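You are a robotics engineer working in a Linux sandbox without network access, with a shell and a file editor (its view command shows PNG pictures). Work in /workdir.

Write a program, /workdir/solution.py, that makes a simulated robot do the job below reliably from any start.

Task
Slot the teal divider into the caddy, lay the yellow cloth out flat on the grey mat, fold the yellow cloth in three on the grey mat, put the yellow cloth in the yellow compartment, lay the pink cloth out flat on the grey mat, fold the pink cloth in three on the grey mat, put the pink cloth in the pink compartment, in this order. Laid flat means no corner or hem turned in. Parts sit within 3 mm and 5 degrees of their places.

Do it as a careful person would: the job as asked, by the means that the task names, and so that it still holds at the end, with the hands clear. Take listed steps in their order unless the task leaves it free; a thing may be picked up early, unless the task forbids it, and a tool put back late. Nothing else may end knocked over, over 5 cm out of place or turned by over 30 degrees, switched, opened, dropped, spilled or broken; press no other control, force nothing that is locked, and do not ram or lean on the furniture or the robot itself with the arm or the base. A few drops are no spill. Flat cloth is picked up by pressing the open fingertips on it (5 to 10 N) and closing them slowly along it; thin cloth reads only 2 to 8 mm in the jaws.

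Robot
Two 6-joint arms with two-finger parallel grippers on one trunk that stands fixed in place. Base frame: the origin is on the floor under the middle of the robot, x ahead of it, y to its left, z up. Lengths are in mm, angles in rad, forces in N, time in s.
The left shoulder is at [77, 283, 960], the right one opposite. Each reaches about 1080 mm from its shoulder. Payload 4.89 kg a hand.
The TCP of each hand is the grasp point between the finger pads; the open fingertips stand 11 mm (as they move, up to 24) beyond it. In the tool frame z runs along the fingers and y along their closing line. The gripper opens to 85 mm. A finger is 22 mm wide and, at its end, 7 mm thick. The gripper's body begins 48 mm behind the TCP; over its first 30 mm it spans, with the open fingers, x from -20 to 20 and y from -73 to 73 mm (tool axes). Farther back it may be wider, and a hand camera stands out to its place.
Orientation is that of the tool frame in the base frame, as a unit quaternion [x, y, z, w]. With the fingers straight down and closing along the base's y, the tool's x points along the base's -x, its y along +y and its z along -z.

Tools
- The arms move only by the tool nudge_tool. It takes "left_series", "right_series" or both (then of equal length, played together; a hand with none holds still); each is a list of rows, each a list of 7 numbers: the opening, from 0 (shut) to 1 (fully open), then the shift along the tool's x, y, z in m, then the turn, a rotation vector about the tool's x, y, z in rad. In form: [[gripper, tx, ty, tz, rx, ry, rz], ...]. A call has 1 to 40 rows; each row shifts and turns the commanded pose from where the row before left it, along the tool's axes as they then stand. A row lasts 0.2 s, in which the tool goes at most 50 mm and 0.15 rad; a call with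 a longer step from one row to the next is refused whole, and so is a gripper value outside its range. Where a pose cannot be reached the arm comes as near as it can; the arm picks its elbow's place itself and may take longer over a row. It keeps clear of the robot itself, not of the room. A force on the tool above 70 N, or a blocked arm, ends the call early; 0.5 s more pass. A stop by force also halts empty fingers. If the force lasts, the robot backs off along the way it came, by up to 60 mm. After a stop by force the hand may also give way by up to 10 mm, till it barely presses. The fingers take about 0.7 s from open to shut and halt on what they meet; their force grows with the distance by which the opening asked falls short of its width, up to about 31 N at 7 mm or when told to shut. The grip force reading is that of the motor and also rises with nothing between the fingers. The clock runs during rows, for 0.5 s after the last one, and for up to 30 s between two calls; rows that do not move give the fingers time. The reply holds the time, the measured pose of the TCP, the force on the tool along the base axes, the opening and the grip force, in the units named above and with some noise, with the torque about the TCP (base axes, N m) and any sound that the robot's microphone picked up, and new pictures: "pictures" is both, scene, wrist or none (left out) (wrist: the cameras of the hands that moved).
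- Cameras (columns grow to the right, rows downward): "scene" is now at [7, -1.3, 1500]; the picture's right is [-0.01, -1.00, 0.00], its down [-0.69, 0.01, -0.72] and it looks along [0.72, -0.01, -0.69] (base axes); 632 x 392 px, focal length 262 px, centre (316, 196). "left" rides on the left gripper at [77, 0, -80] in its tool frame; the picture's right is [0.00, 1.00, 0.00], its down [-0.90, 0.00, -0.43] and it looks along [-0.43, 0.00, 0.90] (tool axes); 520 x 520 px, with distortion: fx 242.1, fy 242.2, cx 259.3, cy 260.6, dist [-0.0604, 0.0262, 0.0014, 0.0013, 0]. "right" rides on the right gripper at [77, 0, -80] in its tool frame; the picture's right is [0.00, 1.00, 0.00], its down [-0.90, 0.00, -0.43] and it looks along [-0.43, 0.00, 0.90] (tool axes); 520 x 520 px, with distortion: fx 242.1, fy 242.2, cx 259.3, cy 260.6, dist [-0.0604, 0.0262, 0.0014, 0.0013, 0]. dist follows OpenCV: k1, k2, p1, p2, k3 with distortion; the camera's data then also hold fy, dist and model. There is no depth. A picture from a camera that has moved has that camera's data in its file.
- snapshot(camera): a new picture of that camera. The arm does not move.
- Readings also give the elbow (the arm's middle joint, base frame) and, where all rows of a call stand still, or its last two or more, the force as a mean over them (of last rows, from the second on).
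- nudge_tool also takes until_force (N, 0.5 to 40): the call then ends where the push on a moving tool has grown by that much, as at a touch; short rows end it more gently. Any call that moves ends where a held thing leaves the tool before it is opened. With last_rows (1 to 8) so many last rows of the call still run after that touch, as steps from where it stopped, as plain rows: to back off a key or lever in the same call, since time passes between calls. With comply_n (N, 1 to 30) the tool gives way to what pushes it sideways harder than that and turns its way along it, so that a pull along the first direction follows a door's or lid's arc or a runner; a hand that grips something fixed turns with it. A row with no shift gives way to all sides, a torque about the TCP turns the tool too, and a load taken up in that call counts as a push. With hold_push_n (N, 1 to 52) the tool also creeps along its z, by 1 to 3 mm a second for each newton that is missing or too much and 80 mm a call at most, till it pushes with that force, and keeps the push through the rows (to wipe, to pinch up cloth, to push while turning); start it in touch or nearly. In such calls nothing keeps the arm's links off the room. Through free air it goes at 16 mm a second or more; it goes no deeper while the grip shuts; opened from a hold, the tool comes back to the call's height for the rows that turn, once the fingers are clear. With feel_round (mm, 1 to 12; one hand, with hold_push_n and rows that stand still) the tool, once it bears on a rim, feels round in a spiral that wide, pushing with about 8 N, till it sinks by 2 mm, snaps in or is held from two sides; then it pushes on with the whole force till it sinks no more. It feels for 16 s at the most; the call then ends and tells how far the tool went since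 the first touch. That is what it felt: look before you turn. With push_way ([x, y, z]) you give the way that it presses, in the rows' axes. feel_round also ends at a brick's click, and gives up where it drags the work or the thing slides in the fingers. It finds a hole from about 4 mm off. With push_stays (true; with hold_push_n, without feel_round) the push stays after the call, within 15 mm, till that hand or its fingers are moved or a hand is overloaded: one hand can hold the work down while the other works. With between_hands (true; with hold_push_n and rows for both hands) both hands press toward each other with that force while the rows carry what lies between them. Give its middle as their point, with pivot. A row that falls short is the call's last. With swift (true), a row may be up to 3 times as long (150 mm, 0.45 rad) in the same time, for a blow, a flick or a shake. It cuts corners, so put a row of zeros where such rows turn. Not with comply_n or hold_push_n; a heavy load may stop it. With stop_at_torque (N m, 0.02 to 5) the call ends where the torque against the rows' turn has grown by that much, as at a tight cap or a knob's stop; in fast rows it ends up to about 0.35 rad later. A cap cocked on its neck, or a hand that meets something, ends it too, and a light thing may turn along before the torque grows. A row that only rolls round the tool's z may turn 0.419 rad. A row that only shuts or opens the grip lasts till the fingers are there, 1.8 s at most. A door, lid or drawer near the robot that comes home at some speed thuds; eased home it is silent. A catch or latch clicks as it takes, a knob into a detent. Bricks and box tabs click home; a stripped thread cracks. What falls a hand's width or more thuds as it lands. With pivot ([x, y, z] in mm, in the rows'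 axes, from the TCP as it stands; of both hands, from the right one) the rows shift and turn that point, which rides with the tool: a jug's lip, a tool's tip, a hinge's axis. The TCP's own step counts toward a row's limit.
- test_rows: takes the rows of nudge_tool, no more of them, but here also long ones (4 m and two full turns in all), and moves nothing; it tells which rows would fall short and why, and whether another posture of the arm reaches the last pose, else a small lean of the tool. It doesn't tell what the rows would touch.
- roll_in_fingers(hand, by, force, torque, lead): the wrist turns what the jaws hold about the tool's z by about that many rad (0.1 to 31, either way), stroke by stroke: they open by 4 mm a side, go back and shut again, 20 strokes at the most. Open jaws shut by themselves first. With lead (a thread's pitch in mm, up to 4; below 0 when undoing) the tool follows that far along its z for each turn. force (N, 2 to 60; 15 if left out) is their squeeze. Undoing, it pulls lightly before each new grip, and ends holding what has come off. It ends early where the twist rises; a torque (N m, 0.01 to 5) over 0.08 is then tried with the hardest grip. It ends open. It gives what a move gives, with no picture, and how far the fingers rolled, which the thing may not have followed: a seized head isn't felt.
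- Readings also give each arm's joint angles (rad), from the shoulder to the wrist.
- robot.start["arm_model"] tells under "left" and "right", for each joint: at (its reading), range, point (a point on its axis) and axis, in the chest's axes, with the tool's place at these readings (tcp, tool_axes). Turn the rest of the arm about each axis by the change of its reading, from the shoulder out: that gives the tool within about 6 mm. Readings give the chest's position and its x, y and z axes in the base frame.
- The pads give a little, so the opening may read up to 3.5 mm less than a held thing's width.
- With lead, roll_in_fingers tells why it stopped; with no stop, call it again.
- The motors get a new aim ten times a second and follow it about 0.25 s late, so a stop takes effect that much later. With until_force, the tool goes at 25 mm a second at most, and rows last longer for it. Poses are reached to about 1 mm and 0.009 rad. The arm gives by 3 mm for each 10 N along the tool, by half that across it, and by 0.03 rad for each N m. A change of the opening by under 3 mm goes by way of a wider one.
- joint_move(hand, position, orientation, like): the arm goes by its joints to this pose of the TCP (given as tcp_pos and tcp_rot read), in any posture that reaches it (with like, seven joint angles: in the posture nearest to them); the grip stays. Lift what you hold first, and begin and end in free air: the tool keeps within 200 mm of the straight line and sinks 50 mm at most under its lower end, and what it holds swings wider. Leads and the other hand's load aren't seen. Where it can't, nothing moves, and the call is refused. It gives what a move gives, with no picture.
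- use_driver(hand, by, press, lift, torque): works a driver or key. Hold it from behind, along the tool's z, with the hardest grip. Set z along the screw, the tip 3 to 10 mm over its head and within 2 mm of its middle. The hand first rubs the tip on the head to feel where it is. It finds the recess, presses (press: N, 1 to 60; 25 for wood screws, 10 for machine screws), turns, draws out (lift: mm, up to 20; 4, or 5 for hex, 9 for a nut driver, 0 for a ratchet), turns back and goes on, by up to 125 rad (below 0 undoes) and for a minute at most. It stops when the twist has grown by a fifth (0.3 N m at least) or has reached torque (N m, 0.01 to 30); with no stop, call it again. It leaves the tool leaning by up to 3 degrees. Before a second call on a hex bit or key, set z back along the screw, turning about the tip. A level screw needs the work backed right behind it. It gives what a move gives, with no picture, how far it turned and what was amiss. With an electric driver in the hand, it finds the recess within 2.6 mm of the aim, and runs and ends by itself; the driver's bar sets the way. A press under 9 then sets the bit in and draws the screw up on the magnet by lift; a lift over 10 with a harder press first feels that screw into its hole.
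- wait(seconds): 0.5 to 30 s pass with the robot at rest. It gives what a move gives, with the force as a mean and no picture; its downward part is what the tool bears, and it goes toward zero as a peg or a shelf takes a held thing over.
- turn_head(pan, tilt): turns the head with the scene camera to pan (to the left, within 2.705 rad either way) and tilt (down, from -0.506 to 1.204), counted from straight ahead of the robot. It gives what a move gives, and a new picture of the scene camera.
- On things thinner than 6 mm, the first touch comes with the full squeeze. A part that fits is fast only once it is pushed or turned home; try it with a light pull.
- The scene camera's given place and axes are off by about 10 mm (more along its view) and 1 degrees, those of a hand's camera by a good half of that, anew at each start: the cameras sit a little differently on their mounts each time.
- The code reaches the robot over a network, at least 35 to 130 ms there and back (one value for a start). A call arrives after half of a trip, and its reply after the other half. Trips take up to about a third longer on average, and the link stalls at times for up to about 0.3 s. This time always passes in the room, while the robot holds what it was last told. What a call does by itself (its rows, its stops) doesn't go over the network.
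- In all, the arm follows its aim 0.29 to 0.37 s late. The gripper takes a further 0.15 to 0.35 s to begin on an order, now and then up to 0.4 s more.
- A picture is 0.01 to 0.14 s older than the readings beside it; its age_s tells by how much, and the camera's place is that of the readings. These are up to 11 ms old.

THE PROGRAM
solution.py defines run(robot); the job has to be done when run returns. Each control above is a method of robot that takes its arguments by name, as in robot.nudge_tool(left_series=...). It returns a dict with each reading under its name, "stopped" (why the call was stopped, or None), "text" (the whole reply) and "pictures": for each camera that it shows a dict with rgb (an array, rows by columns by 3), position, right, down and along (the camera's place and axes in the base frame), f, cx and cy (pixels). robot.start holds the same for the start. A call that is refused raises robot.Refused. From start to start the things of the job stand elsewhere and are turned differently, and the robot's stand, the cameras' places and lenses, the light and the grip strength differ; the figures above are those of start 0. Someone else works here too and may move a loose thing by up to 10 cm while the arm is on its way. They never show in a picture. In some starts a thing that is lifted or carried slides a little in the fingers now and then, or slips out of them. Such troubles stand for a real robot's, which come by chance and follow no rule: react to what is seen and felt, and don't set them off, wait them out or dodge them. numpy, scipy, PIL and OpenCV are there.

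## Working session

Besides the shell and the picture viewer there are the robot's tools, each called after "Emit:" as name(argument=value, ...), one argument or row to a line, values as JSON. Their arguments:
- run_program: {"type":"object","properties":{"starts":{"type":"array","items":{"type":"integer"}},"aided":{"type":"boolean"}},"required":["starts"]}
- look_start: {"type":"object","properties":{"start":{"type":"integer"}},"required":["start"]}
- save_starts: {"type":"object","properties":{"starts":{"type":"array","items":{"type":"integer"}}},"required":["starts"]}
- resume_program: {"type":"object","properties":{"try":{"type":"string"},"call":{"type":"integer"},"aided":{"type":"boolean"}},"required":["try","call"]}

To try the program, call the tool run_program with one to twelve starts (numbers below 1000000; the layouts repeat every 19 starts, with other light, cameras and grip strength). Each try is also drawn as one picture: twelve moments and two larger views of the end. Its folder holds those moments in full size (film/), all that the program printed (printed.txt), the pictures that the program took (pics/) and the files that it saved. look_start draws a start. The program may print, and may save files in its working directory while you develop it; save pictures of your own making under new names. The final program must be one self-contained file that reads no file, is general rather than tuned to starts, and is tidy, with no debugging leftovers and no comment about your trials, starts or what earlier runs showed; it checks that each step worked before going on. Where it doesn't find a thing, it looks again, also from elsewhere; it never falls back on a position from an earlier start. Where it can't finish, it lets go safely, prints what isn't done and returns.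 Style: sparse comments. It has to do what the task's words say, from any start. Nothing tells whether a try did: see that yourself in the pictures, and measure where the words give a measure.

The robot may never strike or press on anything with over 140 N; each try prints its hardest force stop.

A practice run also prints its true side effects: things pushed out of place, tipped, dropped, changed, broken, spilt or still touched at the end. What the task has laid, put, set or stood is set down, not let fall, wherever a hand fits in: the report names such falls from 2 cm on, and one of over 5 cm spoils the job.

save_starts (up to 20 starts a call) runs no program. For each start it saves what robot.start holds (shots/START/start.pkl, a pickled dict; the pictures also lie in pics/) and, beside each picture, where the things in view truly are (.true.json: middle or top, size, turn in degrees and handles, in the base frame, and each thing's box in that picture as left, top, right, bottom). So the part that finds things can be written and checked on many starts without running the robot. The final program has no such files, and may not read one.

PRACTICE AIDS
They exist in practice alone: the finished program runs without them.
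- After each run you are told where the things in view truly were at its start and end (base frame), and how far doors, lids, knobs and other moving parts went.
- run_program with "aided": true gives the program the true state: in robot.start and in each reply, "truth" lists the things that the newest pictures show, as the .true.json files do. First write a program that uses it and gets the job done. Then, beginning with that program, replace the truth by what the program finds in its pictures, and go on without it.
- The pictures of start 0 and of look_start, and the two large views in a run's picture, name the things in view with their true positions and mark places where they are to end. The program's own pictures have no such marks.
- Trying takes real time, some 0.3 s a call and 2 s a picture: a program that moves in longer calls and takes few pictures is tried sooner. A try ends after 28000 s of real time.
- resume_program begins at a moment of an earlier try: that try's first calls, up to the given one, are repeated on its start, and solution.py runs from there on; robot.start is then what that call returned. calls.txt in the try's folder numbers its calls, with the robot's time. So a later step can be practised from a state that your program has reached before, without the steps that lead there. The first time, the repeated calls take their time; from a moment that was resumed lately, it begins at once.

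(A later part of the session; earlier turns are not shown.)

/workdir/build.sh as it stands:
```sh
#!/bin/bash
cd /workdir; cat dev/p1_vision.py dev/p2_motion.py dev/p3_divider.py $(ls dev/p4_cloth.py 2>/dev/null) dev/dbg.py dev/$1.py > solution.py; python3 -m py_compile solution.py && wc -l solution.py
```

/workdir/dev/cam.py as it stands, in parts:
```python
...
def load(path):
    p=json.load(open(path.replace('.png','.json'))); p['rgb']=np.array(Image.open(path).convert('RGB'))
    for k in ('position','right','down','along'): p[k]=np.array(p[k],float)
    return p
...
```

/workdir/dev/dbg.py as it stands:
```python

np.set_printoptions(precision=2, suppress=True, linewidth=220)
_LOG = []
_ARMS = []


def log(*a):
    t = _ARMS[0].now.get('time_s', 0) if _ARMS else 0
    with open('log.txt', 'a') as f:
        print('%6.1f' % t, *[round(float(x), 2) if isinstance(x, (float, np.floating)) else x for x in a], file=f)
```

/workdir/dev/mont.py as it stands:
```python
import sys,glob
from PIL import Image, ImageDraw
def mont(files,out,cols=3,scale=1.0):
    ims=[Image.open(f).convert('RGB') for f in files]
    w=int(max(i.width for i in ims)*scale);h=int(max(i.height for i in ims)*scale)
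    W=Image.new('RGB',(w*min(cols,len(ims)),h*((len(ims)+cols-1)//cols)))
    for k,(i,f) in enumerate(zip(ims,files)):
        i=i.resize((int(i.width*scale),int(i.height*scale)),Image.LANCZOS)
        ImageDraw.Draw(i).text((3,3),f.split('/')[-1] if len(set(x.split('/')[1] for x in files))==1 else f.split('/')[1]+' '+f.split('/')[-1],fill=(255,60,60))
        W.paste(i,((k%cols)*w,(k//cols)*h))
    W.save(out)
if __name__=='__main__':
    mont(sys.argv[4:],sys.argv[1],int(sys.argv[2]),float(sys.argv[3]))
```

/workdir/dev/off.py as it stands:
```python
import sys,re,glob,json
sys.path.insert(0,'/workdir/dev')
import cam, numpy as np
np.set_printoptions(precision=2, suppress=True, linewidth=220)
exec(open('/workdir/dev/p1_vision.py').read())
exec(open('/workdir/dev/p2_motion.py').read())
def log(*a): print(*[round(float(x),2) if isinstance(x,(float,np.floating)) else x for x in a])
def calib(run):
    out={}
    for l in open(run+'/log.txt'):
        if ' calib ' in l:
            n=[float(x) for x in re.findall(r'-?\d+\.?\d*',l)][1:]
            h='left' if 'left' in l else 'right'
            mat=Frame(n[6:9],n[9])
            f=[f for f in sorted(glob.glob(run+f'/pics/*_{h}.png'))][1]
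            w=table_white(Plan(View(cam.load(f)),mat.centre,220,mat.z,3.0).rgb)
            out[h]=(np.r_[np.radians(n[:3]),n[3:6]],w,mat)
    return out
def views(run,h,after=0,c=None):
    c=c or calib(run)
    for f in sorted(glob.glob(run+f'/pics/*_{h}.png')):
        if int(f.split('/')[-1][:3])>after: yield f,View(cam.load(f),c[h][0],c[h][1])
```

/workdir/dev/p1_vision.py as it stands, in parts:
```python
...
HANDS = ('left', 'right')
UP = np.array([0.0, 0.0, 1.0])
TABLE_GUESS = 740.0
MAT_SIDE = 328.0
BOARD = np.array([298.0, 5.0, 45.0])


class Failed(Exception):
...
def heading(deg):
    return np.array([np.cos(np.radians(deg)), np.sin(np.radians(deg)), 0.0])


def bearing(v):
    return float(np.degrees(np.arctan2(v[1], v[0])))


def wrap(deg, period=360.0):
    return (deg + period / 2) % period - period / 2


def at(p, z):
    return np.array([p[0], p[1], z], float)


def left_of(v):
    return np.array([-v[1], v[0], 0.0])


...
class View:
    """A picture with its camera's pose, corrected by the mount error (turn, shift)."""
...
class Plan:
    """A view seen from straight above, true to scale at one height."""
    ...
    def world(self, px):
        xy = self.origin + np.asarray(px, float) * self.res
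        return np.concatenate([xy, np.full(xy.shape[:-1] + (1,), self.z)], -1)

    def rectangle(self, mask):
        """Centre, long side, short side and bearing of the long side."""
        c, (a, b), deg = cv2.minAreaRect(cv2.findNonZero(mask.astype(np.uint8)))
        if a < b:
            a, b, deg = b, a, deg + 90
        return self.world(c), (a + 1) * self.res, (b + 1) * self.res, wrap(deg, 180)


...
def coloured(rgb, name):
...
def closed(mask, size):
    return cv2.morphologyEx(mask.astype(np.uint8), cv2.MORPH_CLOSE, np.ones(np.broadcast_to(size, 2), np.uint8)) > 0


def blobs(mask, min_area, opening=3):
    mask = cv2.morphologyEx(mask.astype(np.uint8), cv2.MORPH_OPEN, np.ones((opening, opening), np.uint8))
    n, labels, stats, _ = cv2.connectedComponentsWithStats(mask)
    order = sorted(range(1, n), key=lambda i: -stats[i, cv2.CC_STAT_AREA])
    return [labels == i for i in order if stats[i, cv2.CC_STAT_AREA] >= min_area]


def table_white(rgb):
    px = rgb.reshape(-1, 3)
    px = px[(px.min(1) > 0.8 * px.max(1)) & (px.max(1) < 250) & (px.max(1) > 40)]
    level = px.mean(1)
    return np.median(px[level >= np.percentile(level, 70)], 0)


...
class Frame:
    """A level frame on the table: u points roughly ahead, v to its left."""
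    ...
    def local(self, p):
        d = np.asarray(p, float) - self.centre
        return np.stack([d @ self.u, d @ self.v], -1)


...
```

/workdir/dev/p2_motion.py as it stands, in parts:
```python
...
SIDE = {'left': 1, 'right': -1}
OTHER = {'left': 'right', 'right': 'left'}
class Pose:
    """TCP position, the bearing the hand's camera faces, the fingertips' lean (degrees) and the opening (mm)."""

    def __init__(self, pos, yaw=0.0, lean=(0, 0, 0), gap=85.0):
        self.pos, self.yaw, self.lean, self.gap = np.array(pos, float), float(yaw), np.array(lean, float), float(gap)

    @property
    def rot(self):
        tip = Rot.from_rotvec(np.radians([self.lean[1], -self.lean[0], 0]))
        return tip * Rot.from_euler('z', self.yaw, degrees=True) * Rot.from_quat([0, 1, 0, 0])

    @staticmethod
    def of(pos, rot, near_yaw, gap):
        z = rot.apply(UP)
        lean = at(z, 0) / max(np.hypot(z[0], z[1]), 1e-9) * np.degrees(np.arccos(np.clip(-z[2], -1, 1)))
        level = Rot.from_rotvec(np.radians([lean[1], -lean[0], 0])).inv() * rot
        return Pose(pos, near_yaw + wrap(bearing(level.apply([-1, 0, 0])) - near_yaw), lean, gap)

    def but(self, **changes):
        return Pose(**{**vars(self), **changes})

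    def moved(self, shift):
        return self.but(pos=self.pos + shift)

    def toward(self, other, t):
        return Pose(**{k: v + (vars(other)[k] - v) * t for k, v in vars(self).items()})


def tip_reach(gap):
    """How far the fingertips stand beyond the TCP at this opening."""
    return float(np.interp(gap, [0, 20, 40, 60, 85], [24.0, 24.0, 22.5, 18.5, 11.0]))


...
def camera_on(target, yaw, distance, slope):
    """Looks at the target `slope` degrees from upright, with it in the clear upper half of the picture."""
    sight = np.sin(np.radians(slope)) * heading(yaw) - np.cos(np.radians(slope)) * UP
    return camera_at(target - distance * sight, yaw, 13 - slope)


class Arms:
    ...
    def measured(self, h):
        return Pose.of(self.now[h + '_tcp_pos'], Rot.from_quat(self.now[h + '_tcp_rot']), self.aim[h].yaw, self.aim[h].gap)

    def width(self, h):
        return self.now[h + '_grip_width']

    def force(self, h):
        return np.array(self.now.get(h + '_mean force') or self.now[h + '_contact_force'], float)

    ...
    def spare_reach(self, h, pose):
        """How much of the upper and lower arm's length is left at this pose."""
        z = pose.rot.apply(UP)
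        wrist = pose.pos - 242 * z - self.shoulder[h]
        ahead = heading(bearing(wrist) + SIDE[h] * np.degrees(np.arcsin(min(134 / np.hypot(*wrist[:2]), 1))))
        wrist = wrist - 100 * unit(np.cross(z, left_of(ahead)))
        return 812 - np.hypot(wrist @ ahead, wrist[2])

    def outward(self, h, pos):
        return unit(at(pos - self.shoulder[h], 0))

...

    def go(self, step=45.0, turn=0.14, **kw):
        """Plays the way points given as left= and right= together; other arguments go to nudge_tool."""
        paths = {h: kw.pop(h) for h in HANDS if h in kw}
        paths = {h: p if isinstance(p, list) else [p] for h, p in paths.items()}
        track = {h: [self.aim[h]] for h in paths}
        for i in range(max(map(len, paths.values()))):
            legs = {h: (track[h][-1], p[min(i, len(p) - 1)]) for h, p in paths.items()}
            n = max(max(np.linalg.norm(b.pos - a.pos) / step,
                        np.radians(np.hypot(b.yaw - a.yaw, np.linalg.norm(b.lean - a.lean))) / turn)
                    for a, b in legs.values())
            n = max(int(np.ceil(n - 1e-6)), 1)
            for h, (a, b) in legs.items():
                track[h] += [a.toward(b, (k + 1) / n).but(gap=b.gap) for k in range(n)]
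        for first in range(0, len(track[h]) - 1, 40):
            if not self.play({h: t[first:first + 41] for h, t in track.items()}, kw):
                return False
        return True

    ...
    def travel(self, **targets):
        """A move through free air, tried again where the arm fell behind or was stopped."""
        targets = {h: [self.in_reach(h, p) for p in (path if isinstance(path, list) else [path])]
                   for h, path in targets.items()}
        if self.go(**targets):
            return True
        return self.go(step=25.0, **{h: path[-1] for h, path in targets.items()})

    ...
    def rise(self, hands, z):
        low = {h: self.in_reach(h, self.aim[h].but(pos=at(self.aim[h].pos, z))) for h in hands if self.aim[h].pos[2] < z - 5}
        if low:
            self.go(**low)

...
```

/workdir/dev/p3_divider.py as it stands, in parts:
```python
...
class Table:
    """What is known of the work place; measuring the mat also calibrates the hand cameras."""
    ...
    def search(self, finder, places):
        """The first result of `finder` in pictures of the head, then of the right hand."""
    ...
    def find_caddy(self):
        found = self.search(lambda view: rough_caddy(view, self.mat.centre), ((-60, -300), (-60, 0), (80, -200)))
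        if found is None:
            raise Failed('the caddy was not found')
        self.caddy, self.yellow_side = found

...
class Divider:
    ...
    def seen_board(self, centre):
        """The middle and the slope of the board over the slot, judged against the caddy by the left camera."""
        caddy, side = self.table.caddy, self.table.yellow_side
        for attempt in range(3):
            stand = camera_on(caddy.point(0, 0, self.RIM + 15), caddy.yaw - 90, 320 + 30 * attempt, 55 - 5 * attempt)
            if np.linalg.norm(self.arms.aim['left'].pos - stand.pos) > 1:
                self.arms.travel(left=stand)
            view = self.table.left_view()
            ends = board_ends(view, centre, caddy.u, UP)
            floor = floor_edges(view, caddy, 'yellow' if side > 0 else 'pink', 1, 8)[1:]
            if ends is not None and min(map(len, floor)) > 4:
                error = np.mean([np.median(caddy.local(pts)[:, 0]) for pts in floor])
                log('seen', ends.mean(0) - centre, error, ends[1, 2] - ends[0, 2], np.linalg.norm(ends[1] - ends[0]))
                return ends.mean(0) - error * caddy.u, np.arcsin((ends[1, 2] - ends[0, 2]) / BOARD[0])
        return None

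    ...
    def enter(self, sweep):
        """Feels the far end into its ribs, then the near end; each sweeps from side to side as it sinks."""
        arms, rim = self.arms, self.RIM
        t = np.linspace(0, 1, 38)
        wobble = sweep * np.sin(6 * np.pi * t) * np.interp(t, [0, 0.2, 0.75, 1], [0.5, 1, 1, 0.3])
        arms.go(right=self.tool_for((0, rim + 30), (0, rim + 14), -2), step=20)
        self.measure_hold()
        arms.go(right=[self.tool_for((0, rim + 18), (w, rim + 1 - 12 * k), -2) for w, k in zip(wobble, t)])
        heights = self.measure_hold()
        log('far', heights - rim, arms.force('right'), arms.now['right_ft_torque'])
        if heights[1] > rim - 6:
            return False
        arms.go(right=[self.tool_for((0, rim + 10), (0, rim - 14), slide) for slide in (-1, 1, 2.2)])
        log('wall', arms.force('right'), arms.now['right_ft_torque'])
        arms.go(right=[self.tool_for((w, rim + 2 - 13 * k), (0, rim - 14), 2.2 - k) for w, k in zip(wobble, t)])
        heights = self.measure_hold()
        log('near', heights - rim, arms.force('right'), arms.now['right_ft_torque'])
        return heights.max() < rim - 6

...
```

```bash
cd /workdir && python3 - <<'EOF'
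p=open('dev/p3_divider.py').read()
p=p.replace("""                error = np.mean([np.median(caddy.local(pts)[:, 0]) for pts in floor])
                log('seen', ends.mean(0) - centre, error, ends[1, 2] - ends[0, 2], np.linalg.norm(ends[1] - ends[0]))
                return ends.mean(0) - error * caddy.u,""","""                if self.bias is None:
                    self.bias = np.mean([np.median(caddy.local(pts)[:, 0]) for pts in floor]) * caddy.u
                log('seen', ends.mean(0) - centre, self.bias, ends[1, 2] - ends[0, 2], np.linalg.norm(ends[1] - ends[0]))
                return ends.mean(0) - self.bias,""")
p=p.replace("""(0, rim + 14), -2), step=20)
""","""(0, rim + 14), -2), step=20)
        self.bias = None
""")
open('dev/p3_divider.py','w').write(p)
EOF
cat dev/e2.py dev/e3.py; ls runs/002_start1/pics runs/003_start1/pics runs/004_start1/pics | grep -v json | tr '\n' ' '
```

```text
def still(g, n):
    return [[g, 0, 0, 0, 0, 0, 0]] * n

def pinch(b, hands, g0, force=7):
    n = 10
    rows = {h: still(g0, 6) + [[g0 * (1 - (k + 1) / n), 0, 0, 0, 0, 0, 0] for k in range(n)] + still(0, 4) for h in hands}
    return b.play(rows, hold_push_n=force, pictures='wrist')

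def run(robot):
    b = Bot(robot)
    t0 = time.time()
    ax = np.array([np.cos(np.radians(-7)), np.sin(np.radians(-7)), 0]); ay = np.array([-ax[1], ax[0], 0])
    L = np.array([690, 321, 745.]) - 30 * ax - 20 * ay
    R = np.array([675, 150, 745.]) - 30 * ax + 20 * ay
    g = 40 / 85
    b.go(left=(L + [0, 0, 200], down(-97), g), right=(R + [0, -60, 200], down(83), g), pictures='wrist'); b.show('above')
    b.go(left=(L + [0, 0, 60], down(-97), g), right=(R + [0, 0, 60], down(83), g), pictures='both'); b.show('near')
    print(time.time() - t0)
    for h, P in (('left', L), ('right', R)):
        b.go(**{h: (P + [0, 0, 15], None, g)}, step=5, until_force=3, pictures='wrist'); b.show('touch')
        print(time.time() - t0)
    for h in HANDS:
        r = pinch(b, [h], g); b.show('pinch'); print(r['text'])
        print(time.time() - t0)
    b.go(left=(L + [0, 0, 80], None, 0), right=(R + [0, 0, 80], None, 0), step=20, pictures='both'); b.show('lift')
    print(time.time() - t0)
    b.go(left=([600, 200, 1100], down(-90), 0), right=([600, 0, 1100], down(90), 0), step=30, pictures='both'); b.show('lift')
    print(time.time() - t0)
    print(truth(b.last).get('yellow cloth'))
def run(robot):
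    b = Bot(robot)
    t0 = time.time()
    def both(x, z, g=0, d=0):
        return dict(left=(np.array([x, 27 - d, z]), down(-90), g), right=(np.array([x, -161 + d, z]), down(90), g))
    def path(pts):
        return dict(left=[both(*p)['left'] for p in pts], right=[both(*p)['right'] for p in pts])
    b.go(**both(490, 1000), pictures='both'); b.show('over'); print(truth(b.last).get('yellow cloth'))
    b.go(**path([(530, 965), (640, 880)]), step=25, pictures='both'); b.show('half'); print(truth(b.last).get('yellow cloth'))
    b.go(**path([(735, 785), (745, 772)]), step=25, pictures='both'); b.show('down'); print(truth(b.last).get('yellow cloth'))
    print(time.time() - t0)
    b.go(**both(745, 766.5), step=3); b.show('touch')
    b.go(**path([(745 + k * 2.5, 766.5 - k * 0.2, k * 5 / 85) for k in range(1, 10)]), pictures='wrist'); b.show('open')
    b.go(**both(767, 850, 45 / 85), step=30, pictures='both'); b.show('up'); print(truth(b.last).get('yellow cloth'))
    b.go(left=([640, 200, 1000], down(0), 1), right=([700, -75, 960], down(0, 15), 1), pictures='both'); b.show('look'); print(truth(b.last).get('yellow cloth'))
    print(time.time() - t0)
runs/002_start1/pics: 000_left.png 000_right.png 000_scene.png 001_left.png 001_right.png 002_left.png 002_right.png 003_left.png 003_right.png 005_left.png 005_right.png 006_right.png 008_right.png 008_scene.png  runs/003_start1/pics: 000_left.png 000_right.png 000_scene.png 001_left.png 001_right.png 002_left.png 002_right.png 002_scene.png 003_left.png 004_right.png 006_left.png 008_right.png 010_left.png 010_right.png 010_scene.png 011_left.png 011_right.png 011_scene.png  runs/004_start1/pics: 013_left.png 013_right.png 013_scene.png 014_left.png 014_right.png 014_scene.png 015_left.png 015_right.png 015_scene.png 016_left.png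 016_right.png 016_scene.png 018_left.png 018_right.png 019_left.png 019_right.png 019_scene.png 020_left.png 020_right.png 020_scene.png 
```

```bash
cd /workdir && python3 dev/mont.py v/a.png 3 0.9 runs/002_start1/pics/001_left.png runs/002_start1/pics/002_left.png runs/002_start1/pics/003_left.png runs/004_start1/pics/013_scene.png runs/004_start1/pics/020_right.png runs/004_start1/pics/020_left.png
```

```text
(no output)
```

View /workdir/v/a.png

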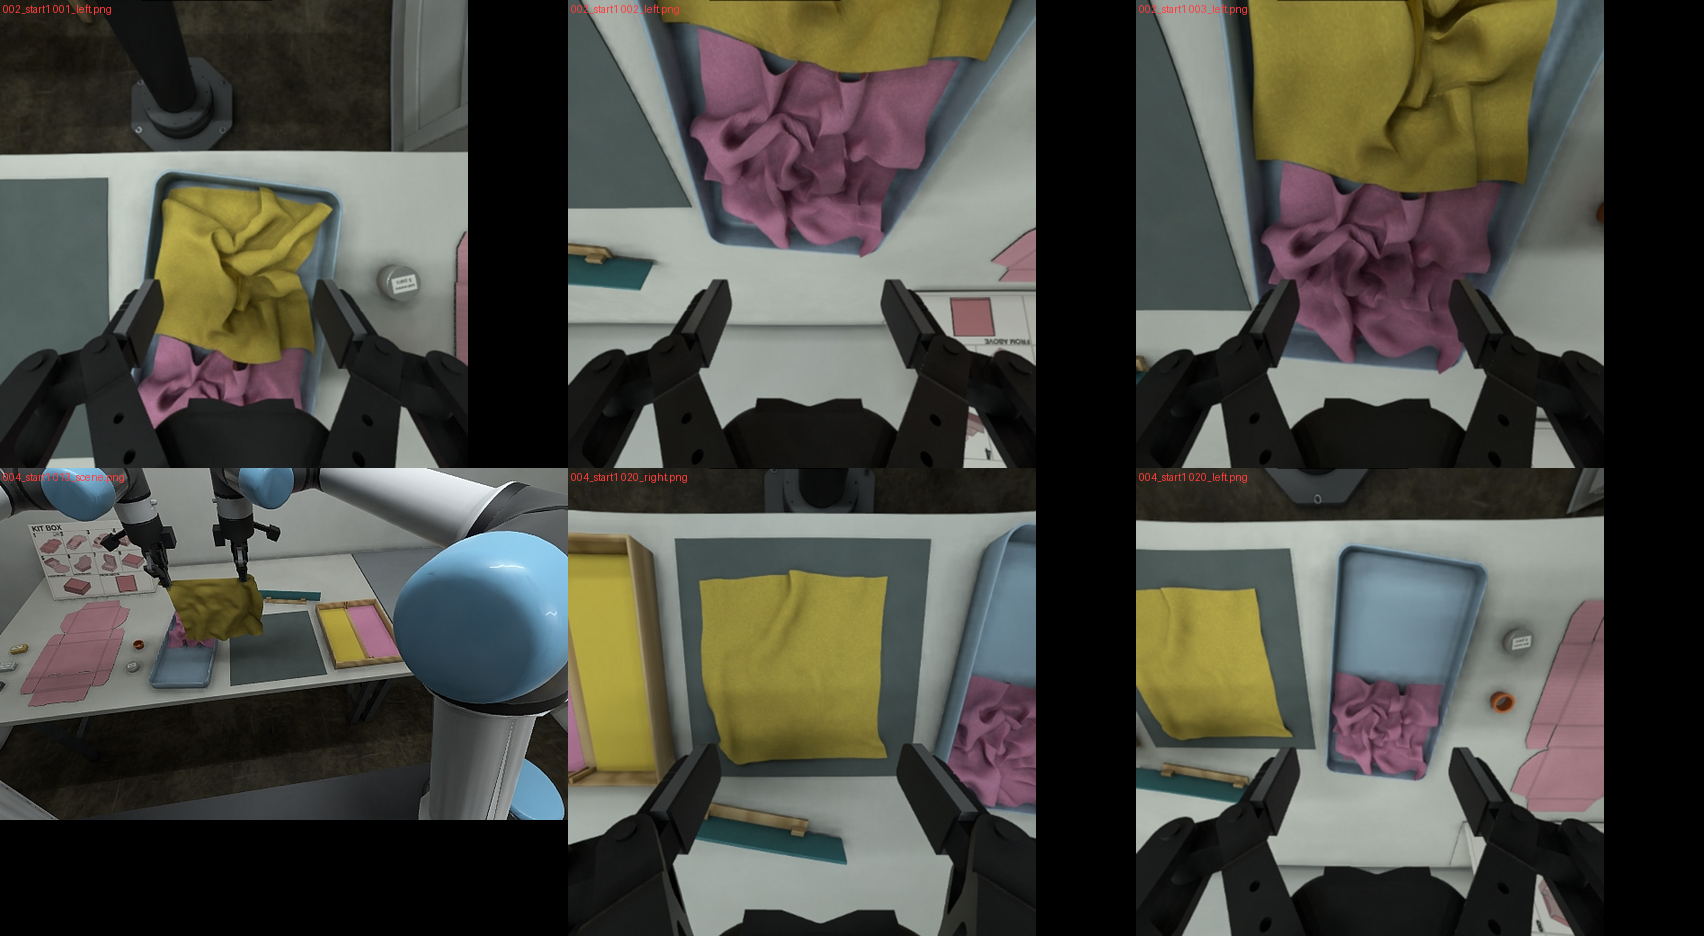

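```bash
cd /workdir && python3 - <<'EOF'
p=open('dev/p2_motion.py').read()
p=p.replace('''    def but(self, **changes):''','''    @property
    def tip(self):
        return self.pos + tip_reach(self.gap) * self.rot.apply(UP)

    def but(self, **changes):''')
p=p.replace('''    def go(self, step''','''    def tips_at(self, h, point, yaw, gap=0.0, lean=(0, 0, 0), way=None):
        """The pose with the fingertips at this point, leaning `way` (else outward) as far as the reach asks."""
        way = self.outward(h, point) if way is None else way
        for extra in range(0, 62, 2):
            pose = Pose(point, yaw, lean + extra * way, gap)
            pose = pose.moved(point - pose.tip)
            if self.spare_reach(h, pose) >= 8:
                break
        return pose

    def go(self, step''')
open('dev/p2_motion.py','w').write(p)

open('dev/p1_vision.py','a').write('''

class Sheet:
    """A cloth's outline seen from above, in the frame of its bounding rectangle."""

    def __init__(self, plan, mask):
        self.plan, self.mask = plan, ndimage.binary_fill_holes(mask)
        centre, long, short, yaw = plan.rectangle(self.mask)
        self.frame = Frame(centre, wrap(yaw, 90))
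        self.size = np.array([long, short] if abs(yaw) < 45 else [short, long])
        self.area = self.mask.sum() * plan.res ** 2
        contours, _ = cv2.findContours(self.mask.astype(np.uint8), cv2.RETR_EXTERNAL, cv2.CHAIN_APPROX_NONE)
        self.outline = plan.world(max(contours, key=len)[:, 0])

    def covers(self, pts):
        px = (np.asarray(pts)[..., :2] - self.plan.origin) / self.plan.res
        return ndimage.map_coordinates(self.mask.astype(np.float32), [px[..., 1], px[..., 0]], order=1)

    def corner(self, end, side):
        return self.outline[np.argmax(self.frame.local(self.outline) @ [end, side])]

    def squareness(self, end, side):
        """How well the outline at this corner matches a right angle: 1 for a true, flat corner."""
        s, t = np.meshgrid(np.arange(-12, 45.0), np.arange(-12, 45.0))
        inside, best = (s > -1) & (t > -1), 0
        for turn in range(-24, 25, 4):
            u = heading(self.frame.yaw + turn)
            seen = self.covers(self.corner(end, side) - s[..., None] * end * u - t[..., None] * side * left_of(u))
            best = max(best, 1 - abs(seen - inside).sum() / inside.sum())
        return best

    def edge_length(self, end):
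        return np.linalg.norm(self.corner(end, 1) - self.corner(end, -1))


def find_sheet(view, name, near, half, z, caddy=None, res=1.0):
    """The largest patch of the cloth's colour near a place, leaving out the caddy."""
    plan = Plan(view, near, half, z, res)
    mask = coloured(cv2.blur(plan.rgb, (2, 2)) if res > 1 else plan.rgb, name)
    if caddy is not None:
        mask &= ~(abs(caddy.local(plan.grid)) < [160, 135]).all(-1)
    for blob in blobs(closed(mask, 3), 60 ** 2 / res ** 2):
        sheet = Sheet(plan, blob)
        if sheet.size.max() < 1.5 * CLOTH:
            return sheet
    return None
''')
p=open('dev/p1_vision.py').read()
p=p.replace("MAT_SIDE = 328.0\n","MAT_SIDE = 328.0\nCLOTH = 260.0\n")
open('dev/p1_vision.py','w').write(p)
EOF
cat > dev/t4.py <<'EOF'
exec(open('/workdir/dev/off.py').read())
import pickle
for s in range(19):
    st=pickle.load(open(f'shots/{s}/start.pkl','rb'))
    v=View(st['pictures']['scene']); 
    t=json.load(open(glob.glob(f'shots/{s}/**/*scene*.true.json',recursive=True)[0])); t=t if isinstance(t,list) else t['things']
    T={x['name']:x for x in t}
    mat=np.array(T['grey mat'].get('centre') or T['grey mat']['top'],float)
    v.rgb/=table_white(Plan(v,mat,260,742,3.0).rgb).astype(np.float32)
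    caddy=Frame(mat+[5,-325,0],0); out=[]
    for n in ('yellow','pink'):
        sh=find_sheet(v,n,mat,np.array([420,650]),752,caddy,2.5)
        tr=T.get(n+' cloth')
        out.append((None if sh is None else (sh.frame.centre[:2]-(tr['centre'][:2] if tr else 0)).round(),None if sh is None else sh.size.round()))
    tub=T.get('wash tub')
    print(s,mat[:2],tub and (tub['centre'][:2],tub['yaw']+90),out)
EOF
python3 dev/t4.py | sed 's/array//g'
```

```text
0 [760. -25.] ([792.0, 311.0], 5.0) [(([43., 14.]), ([181., 179.])), (([39., 13.]), ([216., 185.]))]
1 [660. -75.] ([685.0, 230.0], -7.0) [(([42., 16.]), ([188., 182.])), (([47., 19.]), ([218., 193.]))]
2 [ 760. -125.] ([798.0, 194.0], -6.0) [(([ 4., 21.]), ([175., 171.])), (([-10.,  29.]), ([200., 178.]))]
3 [710.  25.] ([797.0, 307.0], 1.0) [(([22., 23.]), ([181., 174.])), (([12., 28.]), ([210., 182.]))]
4 [610. -75.] ([644.0, 258.0], 2.0) [(([ 11., -12.]), ([175., 178.])), (([  4., -16.]), ([201., 180.]))]
5 [660.  25.] ([696.0, 342.0], 5.0) [(([33.,  8.]), ([175., 171.])), (([23., 10.]), ([201., 179.]))]
6 [660. -25.] ([748.0, 296.0], -14.0) [(([ 14., -18.]), ([178., 169.])), (([ 10., -15.]), ([203., 182.]))]
7 [710. -25.] ([827.0, 280.0], -20.0) [(([31., -0.]), ([181., 165.])), (([29.,  9.]), ([198., 182.]))]
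8 [610. -75.] ([726.0, 243.0], -13.0) [(([32.,  0.]), ([181., 172.])), (([30.,  4.]), ([208., 187.]))]
9 [710. -25.] ([750.0, 277.0], 4.0) [(([19., 33.]), ([177., 178.])), (([11., 37.]), ([208., 189.]))]
10 [660.  25.] ([762.0, 319.0], -4.0) [(([35., 20.]), ([185., 176.])), (([32., 21.]), ([212., 190.]))]
11 [660.  25.] ([703.0, 317.0], -1.0) [(([42., 10.]), ([180., 172.])), (([38., 12.]), ([208., 182.]))]
12 [710.  75.] ([774.0, 375.0], -3.0) [(([31.,  9.]), ([178., 171.])), (([26., 11.]), ([210., 184.]))]
13 [660. -25.] ([734.0, 298.0], 11.0) [(([22., 14.]), ([176., 177.])), (([12., 14.]), ([205., 185.]))]
14 [710. -75.] ([722.0, 210.0], -1.0) [(([21., 14.]), ([180., 178.])), (([18., 16.]), ([210., 184.]))]
15 [660.  75.] ([688.0, 382.0], -2.0) [(([  1., -10.]), ([172., 168.])), (([-13., -10.]), ([195., 175.]))]
16 [610. -75.] ([704.0, 250.0], 9.0) [(([32., 10.]), ([178., 178.])), (([22., 12.]), ([206., 182.]))]
17 [760.  25.] ([791.0, 314.0], 0.0) [(([28., 15.]), ([178., 175.])), (([23., 19.]), ([211., 184.]))]
18 [660. -75.] ([779.0, 207.0], 2.0) [(([ 6., -4.]), ([174., 173.])), (([-8., -4.]), ([200., 173.]))]
```

```bash
cd /workdir && cat > dev/p4_cloth.py <<'EOF'


# ---------------------------------------------------------------- the cloths

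class Cloth:
    GRIP = 0.5  # least opening that counts as cloth in the jaws

    def __init__(self, table, name):
        self.table, self.arms, self.name = table, table.arms, name
        self.place = None

    def on_mat(self, point, margin=0.0):
        return bool((abs(self.table.mat.local(point)) < MAT_SIDE / 2 - margin).all())

    def find(self):
        table = self.table
        sheet = table.search(lambda view: find_sheet(view, self.name, table.mat.centre, np.array([420, 650]),
                                                     table.mat.z + 10, table.caddy, 2.5), ((0, 0), (0, 250), (150, 100)))
        if sheet is None:
            raise Failed(f'the {self.name} cloth was not found')
        self.place = sheet.frame.centre

    def look(self):
        """The cloth as the nearer hand's camera sees it from above."""
        arms, mat = self.arms, self.table.mat
        for attempt in range(6):
            if self.place is None:
                self.find()
            h = 'left' if self.place[1] > mat.centre[1] + 60 else 'right'
            z = mat.z + (1 if self.on_mat(self.place) else 10)
            aside = Pose(mat.point(0, 330 * -SIDE[h] + min(mat.local(self.place)[1] * -SIDE[h], 0) * -SIDE[h], 260))
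            arms.rise(HANDS, mat.z + 110)
            arms.travel(**{h: camera_on(at(self.place, z), 0, 330, 5), OTHER[h]: aside})
            sheet = find_sheet(arms.look(h), self.name, self.place, 260, z, self.table.caddy)
            if sheet is None:
                self.place = None
                continue
            centred = np.linalg.norm(at(sheet.frame.centre - self.place, 0)) < 60
            self.place = sheet.frame.centre
            if centred:
                log('sheet', self.name, sheet.frame.centre, sheet.frame.yaw, sheet.size, np.sqrt(sheet.area),
                    np.array([[sheet.squareness(e, s) for s in (-1, 1)] + [sheet.edge_length(e)] for e in (-1, 1)]).ravel())
                return sheet
        raise Failed(f'the {self.name} cloth could not be seen')

    def is_flat(self, sheet):
        corners = [(end, side) for end in (-1, 1) for side in (-1, 1)]
        return (np.sqrt(sheet.area) > 0.975 * CLOTH and all(sheet.squareness(*c) > 0.88 for c in corners)
                and all(self.on_mat(sheet.corner(*c), 4) for c in corners))

    def pinch_pose(self, h, point, edge_yaw, gap):
        """Closes across the cloth's edge; to reach far, it leans about the closing line and turns a little."""
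        options = []
        for turn in (0, -15, 15, -30, 30, -45, 45):
            yaw = edge_yaw - 90 * SIDE[h] + turn
            pose = self.arms.tips_at(h, point, yaw, gap, way=heading(yaw))
            options.append((np.linalg.norm(pose.lean) + 0.3 * abs(turn), pose))
        return min(options, key=lambda o: o[0])[1]

    def pinch(self, poses):
        """Presses the open fingertips on the cloth at these poses and closes them; True if every hand has cloth."""
        arms = self.arms
        back = {h: -p.rot.apply(UP) for h, p in poses.items()}
        arms.go(**{h: p.moved(8 * back[h]) for h, p in poses.items()}, step=8, until_force=3)
        arms.go(**{h: [arms.aim[h]] * 5 for h in poses}, hold_push_n=7)
        log('pressed', [(arms.measured(h).tip - p.tip, arms.force(h)) for h, p in poses.items()])
        gaps = [*np.arange(max(p.gap for p in poses.values()) - 4, 0, -4), 0, 0, 0, 0]
        arms.go(**{h: [arms.aim[h].but(gap=g).moved(0.01 * k * back[h]) for k, g in enumerate(gaps)] for h in poses},
                hold_push_n=7)
        arms.go(**{h: arms.aim[h].moved(14 * UP) for h in poses}, step=7)
        log('pinched', [arms.width(h) for h in poses])
        if min(arms.width(h) for h in poses) < self.GRIP:
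            return False
        for h in poses:
            arms.holding[h] = self.GRIP
        return True

    def drop_grip(self):
        arms = self.arms
        arms.holding = {h: None for h in HANDS}
        arms.go(**{h: arms.aim[h].but(gap=40) for h in HANDS})

    def take_edge(self, sheet, end, inset, gap, aside):
        """Pinches the two corners at this end; returns how each hand is turned against the edge."""
        arms = self.arms
        corners = {h: sheet.corner(end, SIDE[h]) for h in HANDS}
        edge = Frame(corners['right'], bearing(corners['left'] - corners['right']) - 90)
        poses = {}
        for h in HANDS:
            for more in range(0, 40, 2):
                point = corners[h] - end * (inset + more) * edge.u - SIDE[h] * (aside + 0.5 * more) * edge.v
                pose = self.pinch_pose(h, at(point, self.table.mat.z + 2), edge.yaw, gap)
                pads = [point + pose.rot.apply([x, y * (gap / 2 + 1), 0]) for x in (-8, 8) for y in (-1, 1)]
                if sheet.covers(pads).min() > 0.5:
                    break
            poses[h] = pose
            log('take', h, corners[h], more, pose.yaw, pose.lean)
        arms.travel(**{h: p.moved(-p.rot.apply(UP) * 30 + 90 * UP) for h, p in poses.items()})
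        arms.travel(**{h: p.moved(-p.rot.apply(UP) * (25 if self.on_mat(p.pos) else 45)) for h, p in poses.items()})
        if not self.pinch(poses):
            self.drop_grip()
            return False
        self.end = end
        self.turn = {h: poses[h].yaw - edge.yaw for h in HANDS}
        self.span = np.linalg.norm(at(poses['left'].tip - poses['right'].tip, 0))
        self.inset = inset
        return True

    def both(self, frame, path, **options):
        """Carries the held edge through (u, height) points of a frame, the hands `span` apart."""
        return self.arms.go(**{h: [self.arms.tips_at(h, frame.point(u, SIDE[h] * self.span / 2, z), frame.yaw + self.turn[h],
                                                     way=heading(frame.yaw + self.turn[h]))
                                   for u, z in path] for h in HANDS}, **options)

    def stretch(self, frame, u, z):
        self.span = CLOTH - 10
        self.both(frame, [(u, z)], step=2.5, until_force=2.5)
        tips = [self.arms.aim[h].tip for h in HANDS]
        self.span = np.linalg.norm(tips[0] - tips[1]) - 1
        log('span', self.span, [self.arms.force(h) for h in HANDS])

    def let_go(self, outward, gap):
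        """Opens so that the inner fingers stand still and the outer ones smooth the pinched hem outward."""
        arms = self.arms
        arms.holding = {h: None for h in HANDS}
        paths = {}
        for h in HANDS:
            pose = arms.aim[h]
            way = pose.rot.apply([0, 1, 0])
            way = way * np.sign(way @ outward)
            paths[h] = [pose.but(gap=g).moved(way * g / 2) for g in np.arange(5, gap + 1, 5)]
            paths[h] = [p.moved(UP * (pose.tip[2] - p.tip[2])) for p in paths[h]]
            paths[h] += [paths[h][-1].moved(0.01 * UP)] * 2
        arms.go(**paths)
        arms.go(**{h: arms.aim[h].moved(70 * UP) for h in HANDS}, step=25)

    def lay(self, sheet):
        """Lifts the cloth by its best edge, pulls it taut and draws it out over the mat."""
        arms, mat = self.arms, self.table.mat
        end = max((-1, 1), key=lambda e: min(sheet.squareness(e, s) for s in (-1, 1)) + sheet.edge_length(e) / 1000)
        neat = self.on_mat(sheet.frame.centre)
        if not self.take_edge(sheet, end, *((22, 32, 17) if neat else (28, 40, 20))):
            return
        middle = (arms.aim['left'].tip + arms.aim['right'].tip) / 2
        here = Frame(at(middle, mat.z), arms.aim['left'].yaw - self.turn['left'])
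        hang = CLOTH - self.inset - 10
        self.both(here, [(-10 * end, 50), (-90 * end, hang + 45)], step=25)
        self.both(mat, [(-165 * end, hang + 45)], step=30)
        self.stretch(mat, -165 * end, hang + 45)
        arms.look('scene')
        last = (CLOTH / 2 - self.inset - 14) * end
        self.both(mat, [(-165 * end, hang + 10), (-110 * end, hang - 30), (5 * end, hang / 2), (last - 15 * end, 20), (last, 8)], step=25)
        arms.go(**{h: [arms.aim[h]] * 5 for h in HANDS}, hold_push_n=2)
        log('laid', [(arms.measured(h).tip, arms.force(h)) for h in HANDS])
        self.let_go(end * mat.u, 45)
        self.place = mat.centre

    def spread(self):
        for _ in range(3):
            sheet = self.look()
            if self.is_flat(sheet):
                return sheet
            self.lay(sheet)
        return self.look()
EOF
cat > dev/e7.py <<'EOF'

def run(robot):
    arms = Arms(robot); _ARMS.append(arms)
    table = Table(arms)
    table.find_caddy()
    c = Cloth(table, 'yellow')
    for k in range(2):
        c.lay(c.look())
    c.look()
EOF
./build.sh e7
```

```text
1023 solution.py
```

Emit:
run_program(
  starts=[0,4,7,12],
)

```text
start 0: the program ran to its end; ended at 84 s after 47 calls; force stops 0; side effects: none; picture: runs/012_start0/film.png
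truly, at the start (base frame, mm): caddy divider middle [1021.0, -112.0, 768.0], turned -69.0 degrees; yellow cloth middle [703.0, 300.0, 756.0]; grey mat top [760.0, -25.0, 742.0], turned -90.0 degrees; yellow compartment top [765.0, -285.0, 745.0], turned -90.0 degrees; pink cloth middle [877.0, 318.0, 757.0]; pink compartment top [765.0, -415.0, 745.0], turned -90.0 degrees; tin middle [715.0, 470.0, 749.0], turned -78.0 degrees; wash tub middle [792.0, 311.0, 757.0], turned -85.0 degrees; ring cutter middle [815.0, 470.0, 750.0], turned -90.0 degrees; pink box right front ear middle [689.0, 568.0, 741.0], turned to -0.0 degrees (shut 90.0, open 0.0); pink box right side middle [791.0, 568.0, 741.0], turned to 0.0 degrees (shut 90.0, open 0.0); cloth caddy middle [765.0, -350.0, 760.0], turned -90.0 degrees; pink box right back ear middle [893.0, 568.0, 741.0], turned to 0.0 degrees (shut 90.0, open 0.0)
truly, at the end (base frame, mm): caddy divider middle [1021.0, -112.0, 768.0], turned -69.0 degrees; yellow cloth middle [700.0, 304.0, 756.0]; grey mat top [760.0, -25.0, 742.0], turned -90.0 degrees; yellow compartment top [765.0, -285.0, 745.0], turned -90.0 degrees; pink cloth middle [873.0, 319.0, 757.0]; wash tub middle [786.0, 314.0, 757.0], turned -85.0 degrees; tin middle [715.0, 470.0, 749.0], turned -78.0 degrees; ring cutter middle [815.0, 470.0, 750.0], turned -90.0 degrees; pink box right side middle [791.0, 568.0, 741.0], turned to 0.0 degrees (shut 90.0, open 0.0); pink box right front ear middle [689.0, 568.0, 741.0], turned to -0.0 degrees (shut 90.0, open 0.0); divider rest middle [1021.0, -112.0, 749.0], turned -69.0 degrees; pink box right back ear middle [893.0, 568.0, 741.0], turned to 0.0 degrees (shut 90.0, open 0.0); cloth caddy middle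 [765.0, -350.0, 760.0], turned -90.0 degrees; pink box right lid wing middle [993.0, 579.0, 741.0], turned to 0.0 degrees (shut 90.0, open 0.0)
truly, parts that move: pink box right front ear turns from 90 (shut) to 0 (open) degrees: -0 at the start, -0 to -0 on the way, -0 at the end; pink box right side turns from 90 (shut) to 0 (open) degrees: 0 at the start, 0 to 0 on the way, 0 at the end; pink box right back ear turns from 90 (shut) to 0 (open) degrees: 0 at the start, 0 to 0 on the way, 0 at the end; pink box inner wall turns from 90 (shut) to 0 (open) degrees: -0 at the start, -0 to -0 on the way, -0 at the end; pink box wall top turns from 90 (shut) to 0 (open) degrees: -0 at the start, -0 to -0 on the way, -0 at the end; pink box front wall turns from 90 (shut) to 0 (open) degrees: -0 at the start, -0 to -0 on the way, -0 at the end; pink box right lid wing turns from 90 (shut) to 0 (open) degrees: 0 at the start, 0 to 0 on the way, 0 at the end

start 4: the program ran to its end; ended at 126 s after 61 calls; force stops 0; side effects: none; picture: runs/012_start4/film.png
truly, at the start (base frame, mm): caddy divider middle [845.0, -176.0, 768.0], turned -98.0 degrees; yellow cloth middle [555.0, 252.0, 756.0]; grey mat top [610.0, -75.0, 742.0], turned -90.0 degrees; yellow compartment top [615.0, -335.0, 745.0], turned -90.0 degrees; pink cloth middle [729.0, 261.0, 757.0]; pink compartment top [615.0, -465.0, 745.0], turned -90.0 degrees; wash tub middle [644.0, 258.0, 757.0], turned -88.0 degrees; ring cutter middle [665.0, 420.0, 750.0], turned -90.0 degrees; tin middle [565.0, 420.0, 749.0], turned -78.0 degrees; pink box right side middle [641.0, 518.0, 741.0], turned to 0.0 degrees (shut 90.0, open 0.0); pink box right back ear middle [743.0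, 518.0, 741.0], turned to 0.0 degrees (shut 90.0, open 0.0); cloth caddy middle [615.0, -400.0, 760.0], turned -90.0 degrees; pink box right front ear middle [539.0, 518.0, 741.0], turned to -0.0 degrees (shut 90.0, open 0.0); pink box right lid wing middle [843.0, 529.0, 741.0], turned to 0.0 degrees (shut 90.0, open 0.0); divider rest middle [845.0, -176.0, 749.0], turned -98.0 degrees; pink box middle [641.0, 630.0, 741.0], turned -90.0 degrees
truly, at the end (base frame, mm): caddy divider middle [845.0, -176.0, 768.0], turned -98.0 degrees; yellow cloth middle [605.0, -76.0, 744.0]; grey mat top [610.0, -75.0, 742.0], turned -90.0 degrees; yellow compartment top [615.0, -335.0, 745.0], turned -90.0 degrees; pink cloth middle [727.0, 260.0, 757.0]; pink compartment top [615.0, -465.0, 745.0], turned -90.0 degrees; wash tub middle [644.0, 258.0, 757.0], turned -88.0 degrees; ring cutter middle [665.0, 420.0, 750.0], turned -90.0 degrees; tin middle [565.0, 420.0, 749.0], turned -78.0 degrees; divider rest middle [845.0, -176.0, 749.0], turned -98.0 degrees; pink box right side middle [641.0, 518.0, 741.0], turned to 0.0 degrees (shut 90.0, open 0.0); pink box right front ear middle [539.0, 518.0, 741.0], turned to -0.0 degrees (shut 90.0, open 0.0); pink box right back ear middle [743.0, 518.0, 741.0], turned to 0.0 degrees (shut 90.0, open 0.0); cloth caddy middle [615.0, -400.0, 760.0], turned -90.0 degrees; pink box right lid wing middle [843.0, 529.0, 741.0], turned to 0.0 degrees (shut 90.0, open 0.0)
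truly, parts that move: pink box right side turns from 90 (shut) to 0 (open) degrees: 0 at the start, 0 to 0 on the way, 0 at the end; pink box right back ear turns from 90 (shut) to 0 (open) degrees: 0 at the start, 0 to 0 on the way, 0 at the end; pink box right front ear turns from 90 (shut) to 0 (open) degrees: -0 at the start, -0 to -0 on the way, -0 at the end; pink box right lid wing turns from 90 (shut) to 0 (open) degrees: 0 at the start, 0 to 0 on the way, 0 at the end; pink box inner wall turns from 90 (shut) to 0 (open) degrees: -0 at the start, -0 to -0 on the way, -0 at the end; pink box wall top turns from 90 (shut) to 0 (open) degrees: -0 at the start, -0 to -0 on the way, -0 at the end; pink box front wall turns from 90 (shut) to 0 (open) degrees: -0 at the start, -0 to -0 on the way, -0 at the end

start 7: the program ran to its end; ended at 108 s after 54 calls; force stops 0; side effects: none; picture: runs/012_start7/film.png
truly, at the start (base frame, mm): caddy divider middle [950.0, -119.0, 768.0], turned -103.0 degrees; yellow cloth middle [742.0, 307.0, 756.0]; grey mat top [710.0, -25.0, 742.0], turned -90.0 degrees; yellow compartment top [715.0, -285.0, 745.0], turned -90.0 degrees; pink cloth middle [907.0, 250.0, 757.0]; pink compartment top [715.0, -415.0, 745.0], turned -90.0 degrees; wash tub middle [827.0, 280.0, 757.0], turned -110.0 degrees; tin middle [665.0, 470.0, 749.0], turned -78.0 degrees; cloth caddy middle [715.0, -350.0, 760.0], turned -90.0 degrees; ring cutter middle [765.0, 470.0, 750.0], turned -90.0 degrees
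truly, at the end (base frame, mm): caddy divider middle [950.0, -119.0, 768.0], turned -103.0 degrees; yellow cloth middle [715.0, -40.0, 747.0]; grey mat top [710.0, -25.0, 742.0], turned -90.0 degrees; yellow compartment top [715.0, -285.0, 745.0], turned -90.0 degrees; pink cloth middle [904.0, 249.0, 756.0]; wash tub middle [826.0, 278.0, 757.0], turned -110.0 degrees; ring cutter middle [765.0, 470.0, 750.0], turned -90.0 degrees; tin middle [665.0, 470.0, 749.0], turned -78.0 degrees; divider rest middle [950.0, -119.0, 749.0], turned -103.0 degrees; pink box right side middle [741.0, 568.0, 741.0], turned to 0.0 degrees (shut 90.0, open 0.0); pink box right front ear middle [639.0, 568.0, 741.0], turned to -0.0 degrees (shut 90.0, open 0.0); cloth caddy middle [715.0, -350.0, 760.0], turned -90.0 degrees; pink box right back ear middle [843.0, 568.0, 741.0], turned to 0.0 degrees (shut 90.0, open 0.0); pink box right lid wing middle [943.0, 579.0, 741.0], turned to 0.0 degrees (shut 90.0, open 0.0)
truly, parts that move: pink box right front ear turns from 90 (shut) to 0 (open) degrees: -0 at the start, -0 to -0 on the way, -0 at the end; pink box inner wall turns from 90 (shut) to 0 (open) degrees: -0 at the start, -0 to -0 on the way, -0 at the end; pink box wall top turns from 90 (shut) to 0 (open) degrees: -0 at the start, -0 to -0 on the way, -0 at the end; pink box front wall turns from 90 (shut) to 0 (open) degrees: -0 at the start, -0 to -0 on the way, -0 at the end; pink box right side turns from 90 (shut) to 0 (open) degrees: 0 at the start, 0 to 0 on the way, 0 at the end; pink box right back ear turns from 90 (shut) to 0 (open) degrees: 0 at the start, 0 to 0 on the way, 0 at the end; pink box right lid wing turns from 90 (shut) to 0 (open) degrees: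 0 at the start, 0 to 0 on the way, 0 at the end; pink box back wall turns from 90 (shut) to 0 (open) degrees: -0 at the start, -0 to -0 on the way, -0 at the end

start 12: the program ran to its end; ended at 82 s after 48 calls; force stops 0; side effects: none; picture: runs/012_start12/film.png
truly, at the start (base frame, mm): caddy divider middle [958.0, 84.0, 768.0], turned -84.0 degrees; yellow cloth middle [685.0, 377.0, 756.0]; grey mat top [710.0, 75.0, 742.0], turned -90.0 degrees; yellow compartment top [715.0, -185.0, 745.0], turned -90.0 degrees; pink cloth middle [859.0, 370.0, 757.0]; pink compartment top [715.0, -315.0, 745.0], turned -90.0 degrees; cloth caddy middle [715.0, -250.0, 760.0], turned -90.0 degrees; wash tub middle [774.0, 375.0, 757.0], turned -93.0 degrees; tin middle [665.0, 570.0, 749.0], turned -78.0 degrees; ring cutter middle [765.0, 570.0, 750.0], turned -90.0 degrees; pink box right front ear middle [639.0, 668.0, 741.0], turned to -0.0 degrees (shut 90.0, open 0.0)
truly, at the end (base frame, mm): caddy divider middle [958.0, 84.0, 768.0], turned -84.0 degrees; yellow cloth middle [699.0, 376.0, 756.0]; grey mat top [710.0, 75.0, 742.0], turned -90.0 degrees; yellow compartment top [715.0, -185.0, 745.0], turned -90.0 degrees; pink cloth middle [874.0, 377.0, 757.0]; pink compartment top [715.0, -315.0, 745.0], turned -90.0 degrees; wash tub middle [790.0, 377.0, 757.0], turned -90.0 degrees; ring cutter middle [765.0, 570.0, 750.0], turned -90.0 degrees; tin middle [665.0, 570.0, 749.0], turned -78.0 degrees; divider rest middle [958.0, 84.0, 749.0], turned -84.0 degrees; pink box right side middle [741.0, 668.0, 741.0], turned to 0.0 degrees (shut 90.0, open 0.0); cloth caddy middle [715.0, -250.0, 760.0], turned -90.0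 degrees; pink box right front ear middle [639.0, 668.0, 741.0], turned to -0.0 degrees (shut 90.0, open 0.0); pink box right back ear middle [843.0, 668.0, 741.0], turned to 0.0 degrees (shut 90.0, open 0.0); pink box right lid wing middle [943.0, 679.0, 741.0], turned to 0.0 degrees (shut 90.0, open 0.0)
truly, parts that move: pink box right front ear turns from 90 (shut) to 0 (open) degrees: -0 at the start, -0 to -0 on the way, -0 at the end; pink box right side turns from 90 (shut) to 0 (open) degrees: 0 at the start, 0 to 0 on the way, 0 at the end; pink box right lid wing turns from 90 (shut) to 0 (open) degrees: 0 at the start, 0 to 0 on the way, 0 at the end; pink box right back ear turns from 90 (shut) to 0 (open) degrees: 0 at the start, 0 to 0 on the way, 0 at the end; pink box back wall turns from 90 (shut) to 0 (open) degrees: -0 at the start, -0 to -0 on the way, -0 at the end; pink box front wall turns from 90 (shut) to 0 (open) degrees: -0 at the start, -0 to -0 on the way, -0 at the end
```

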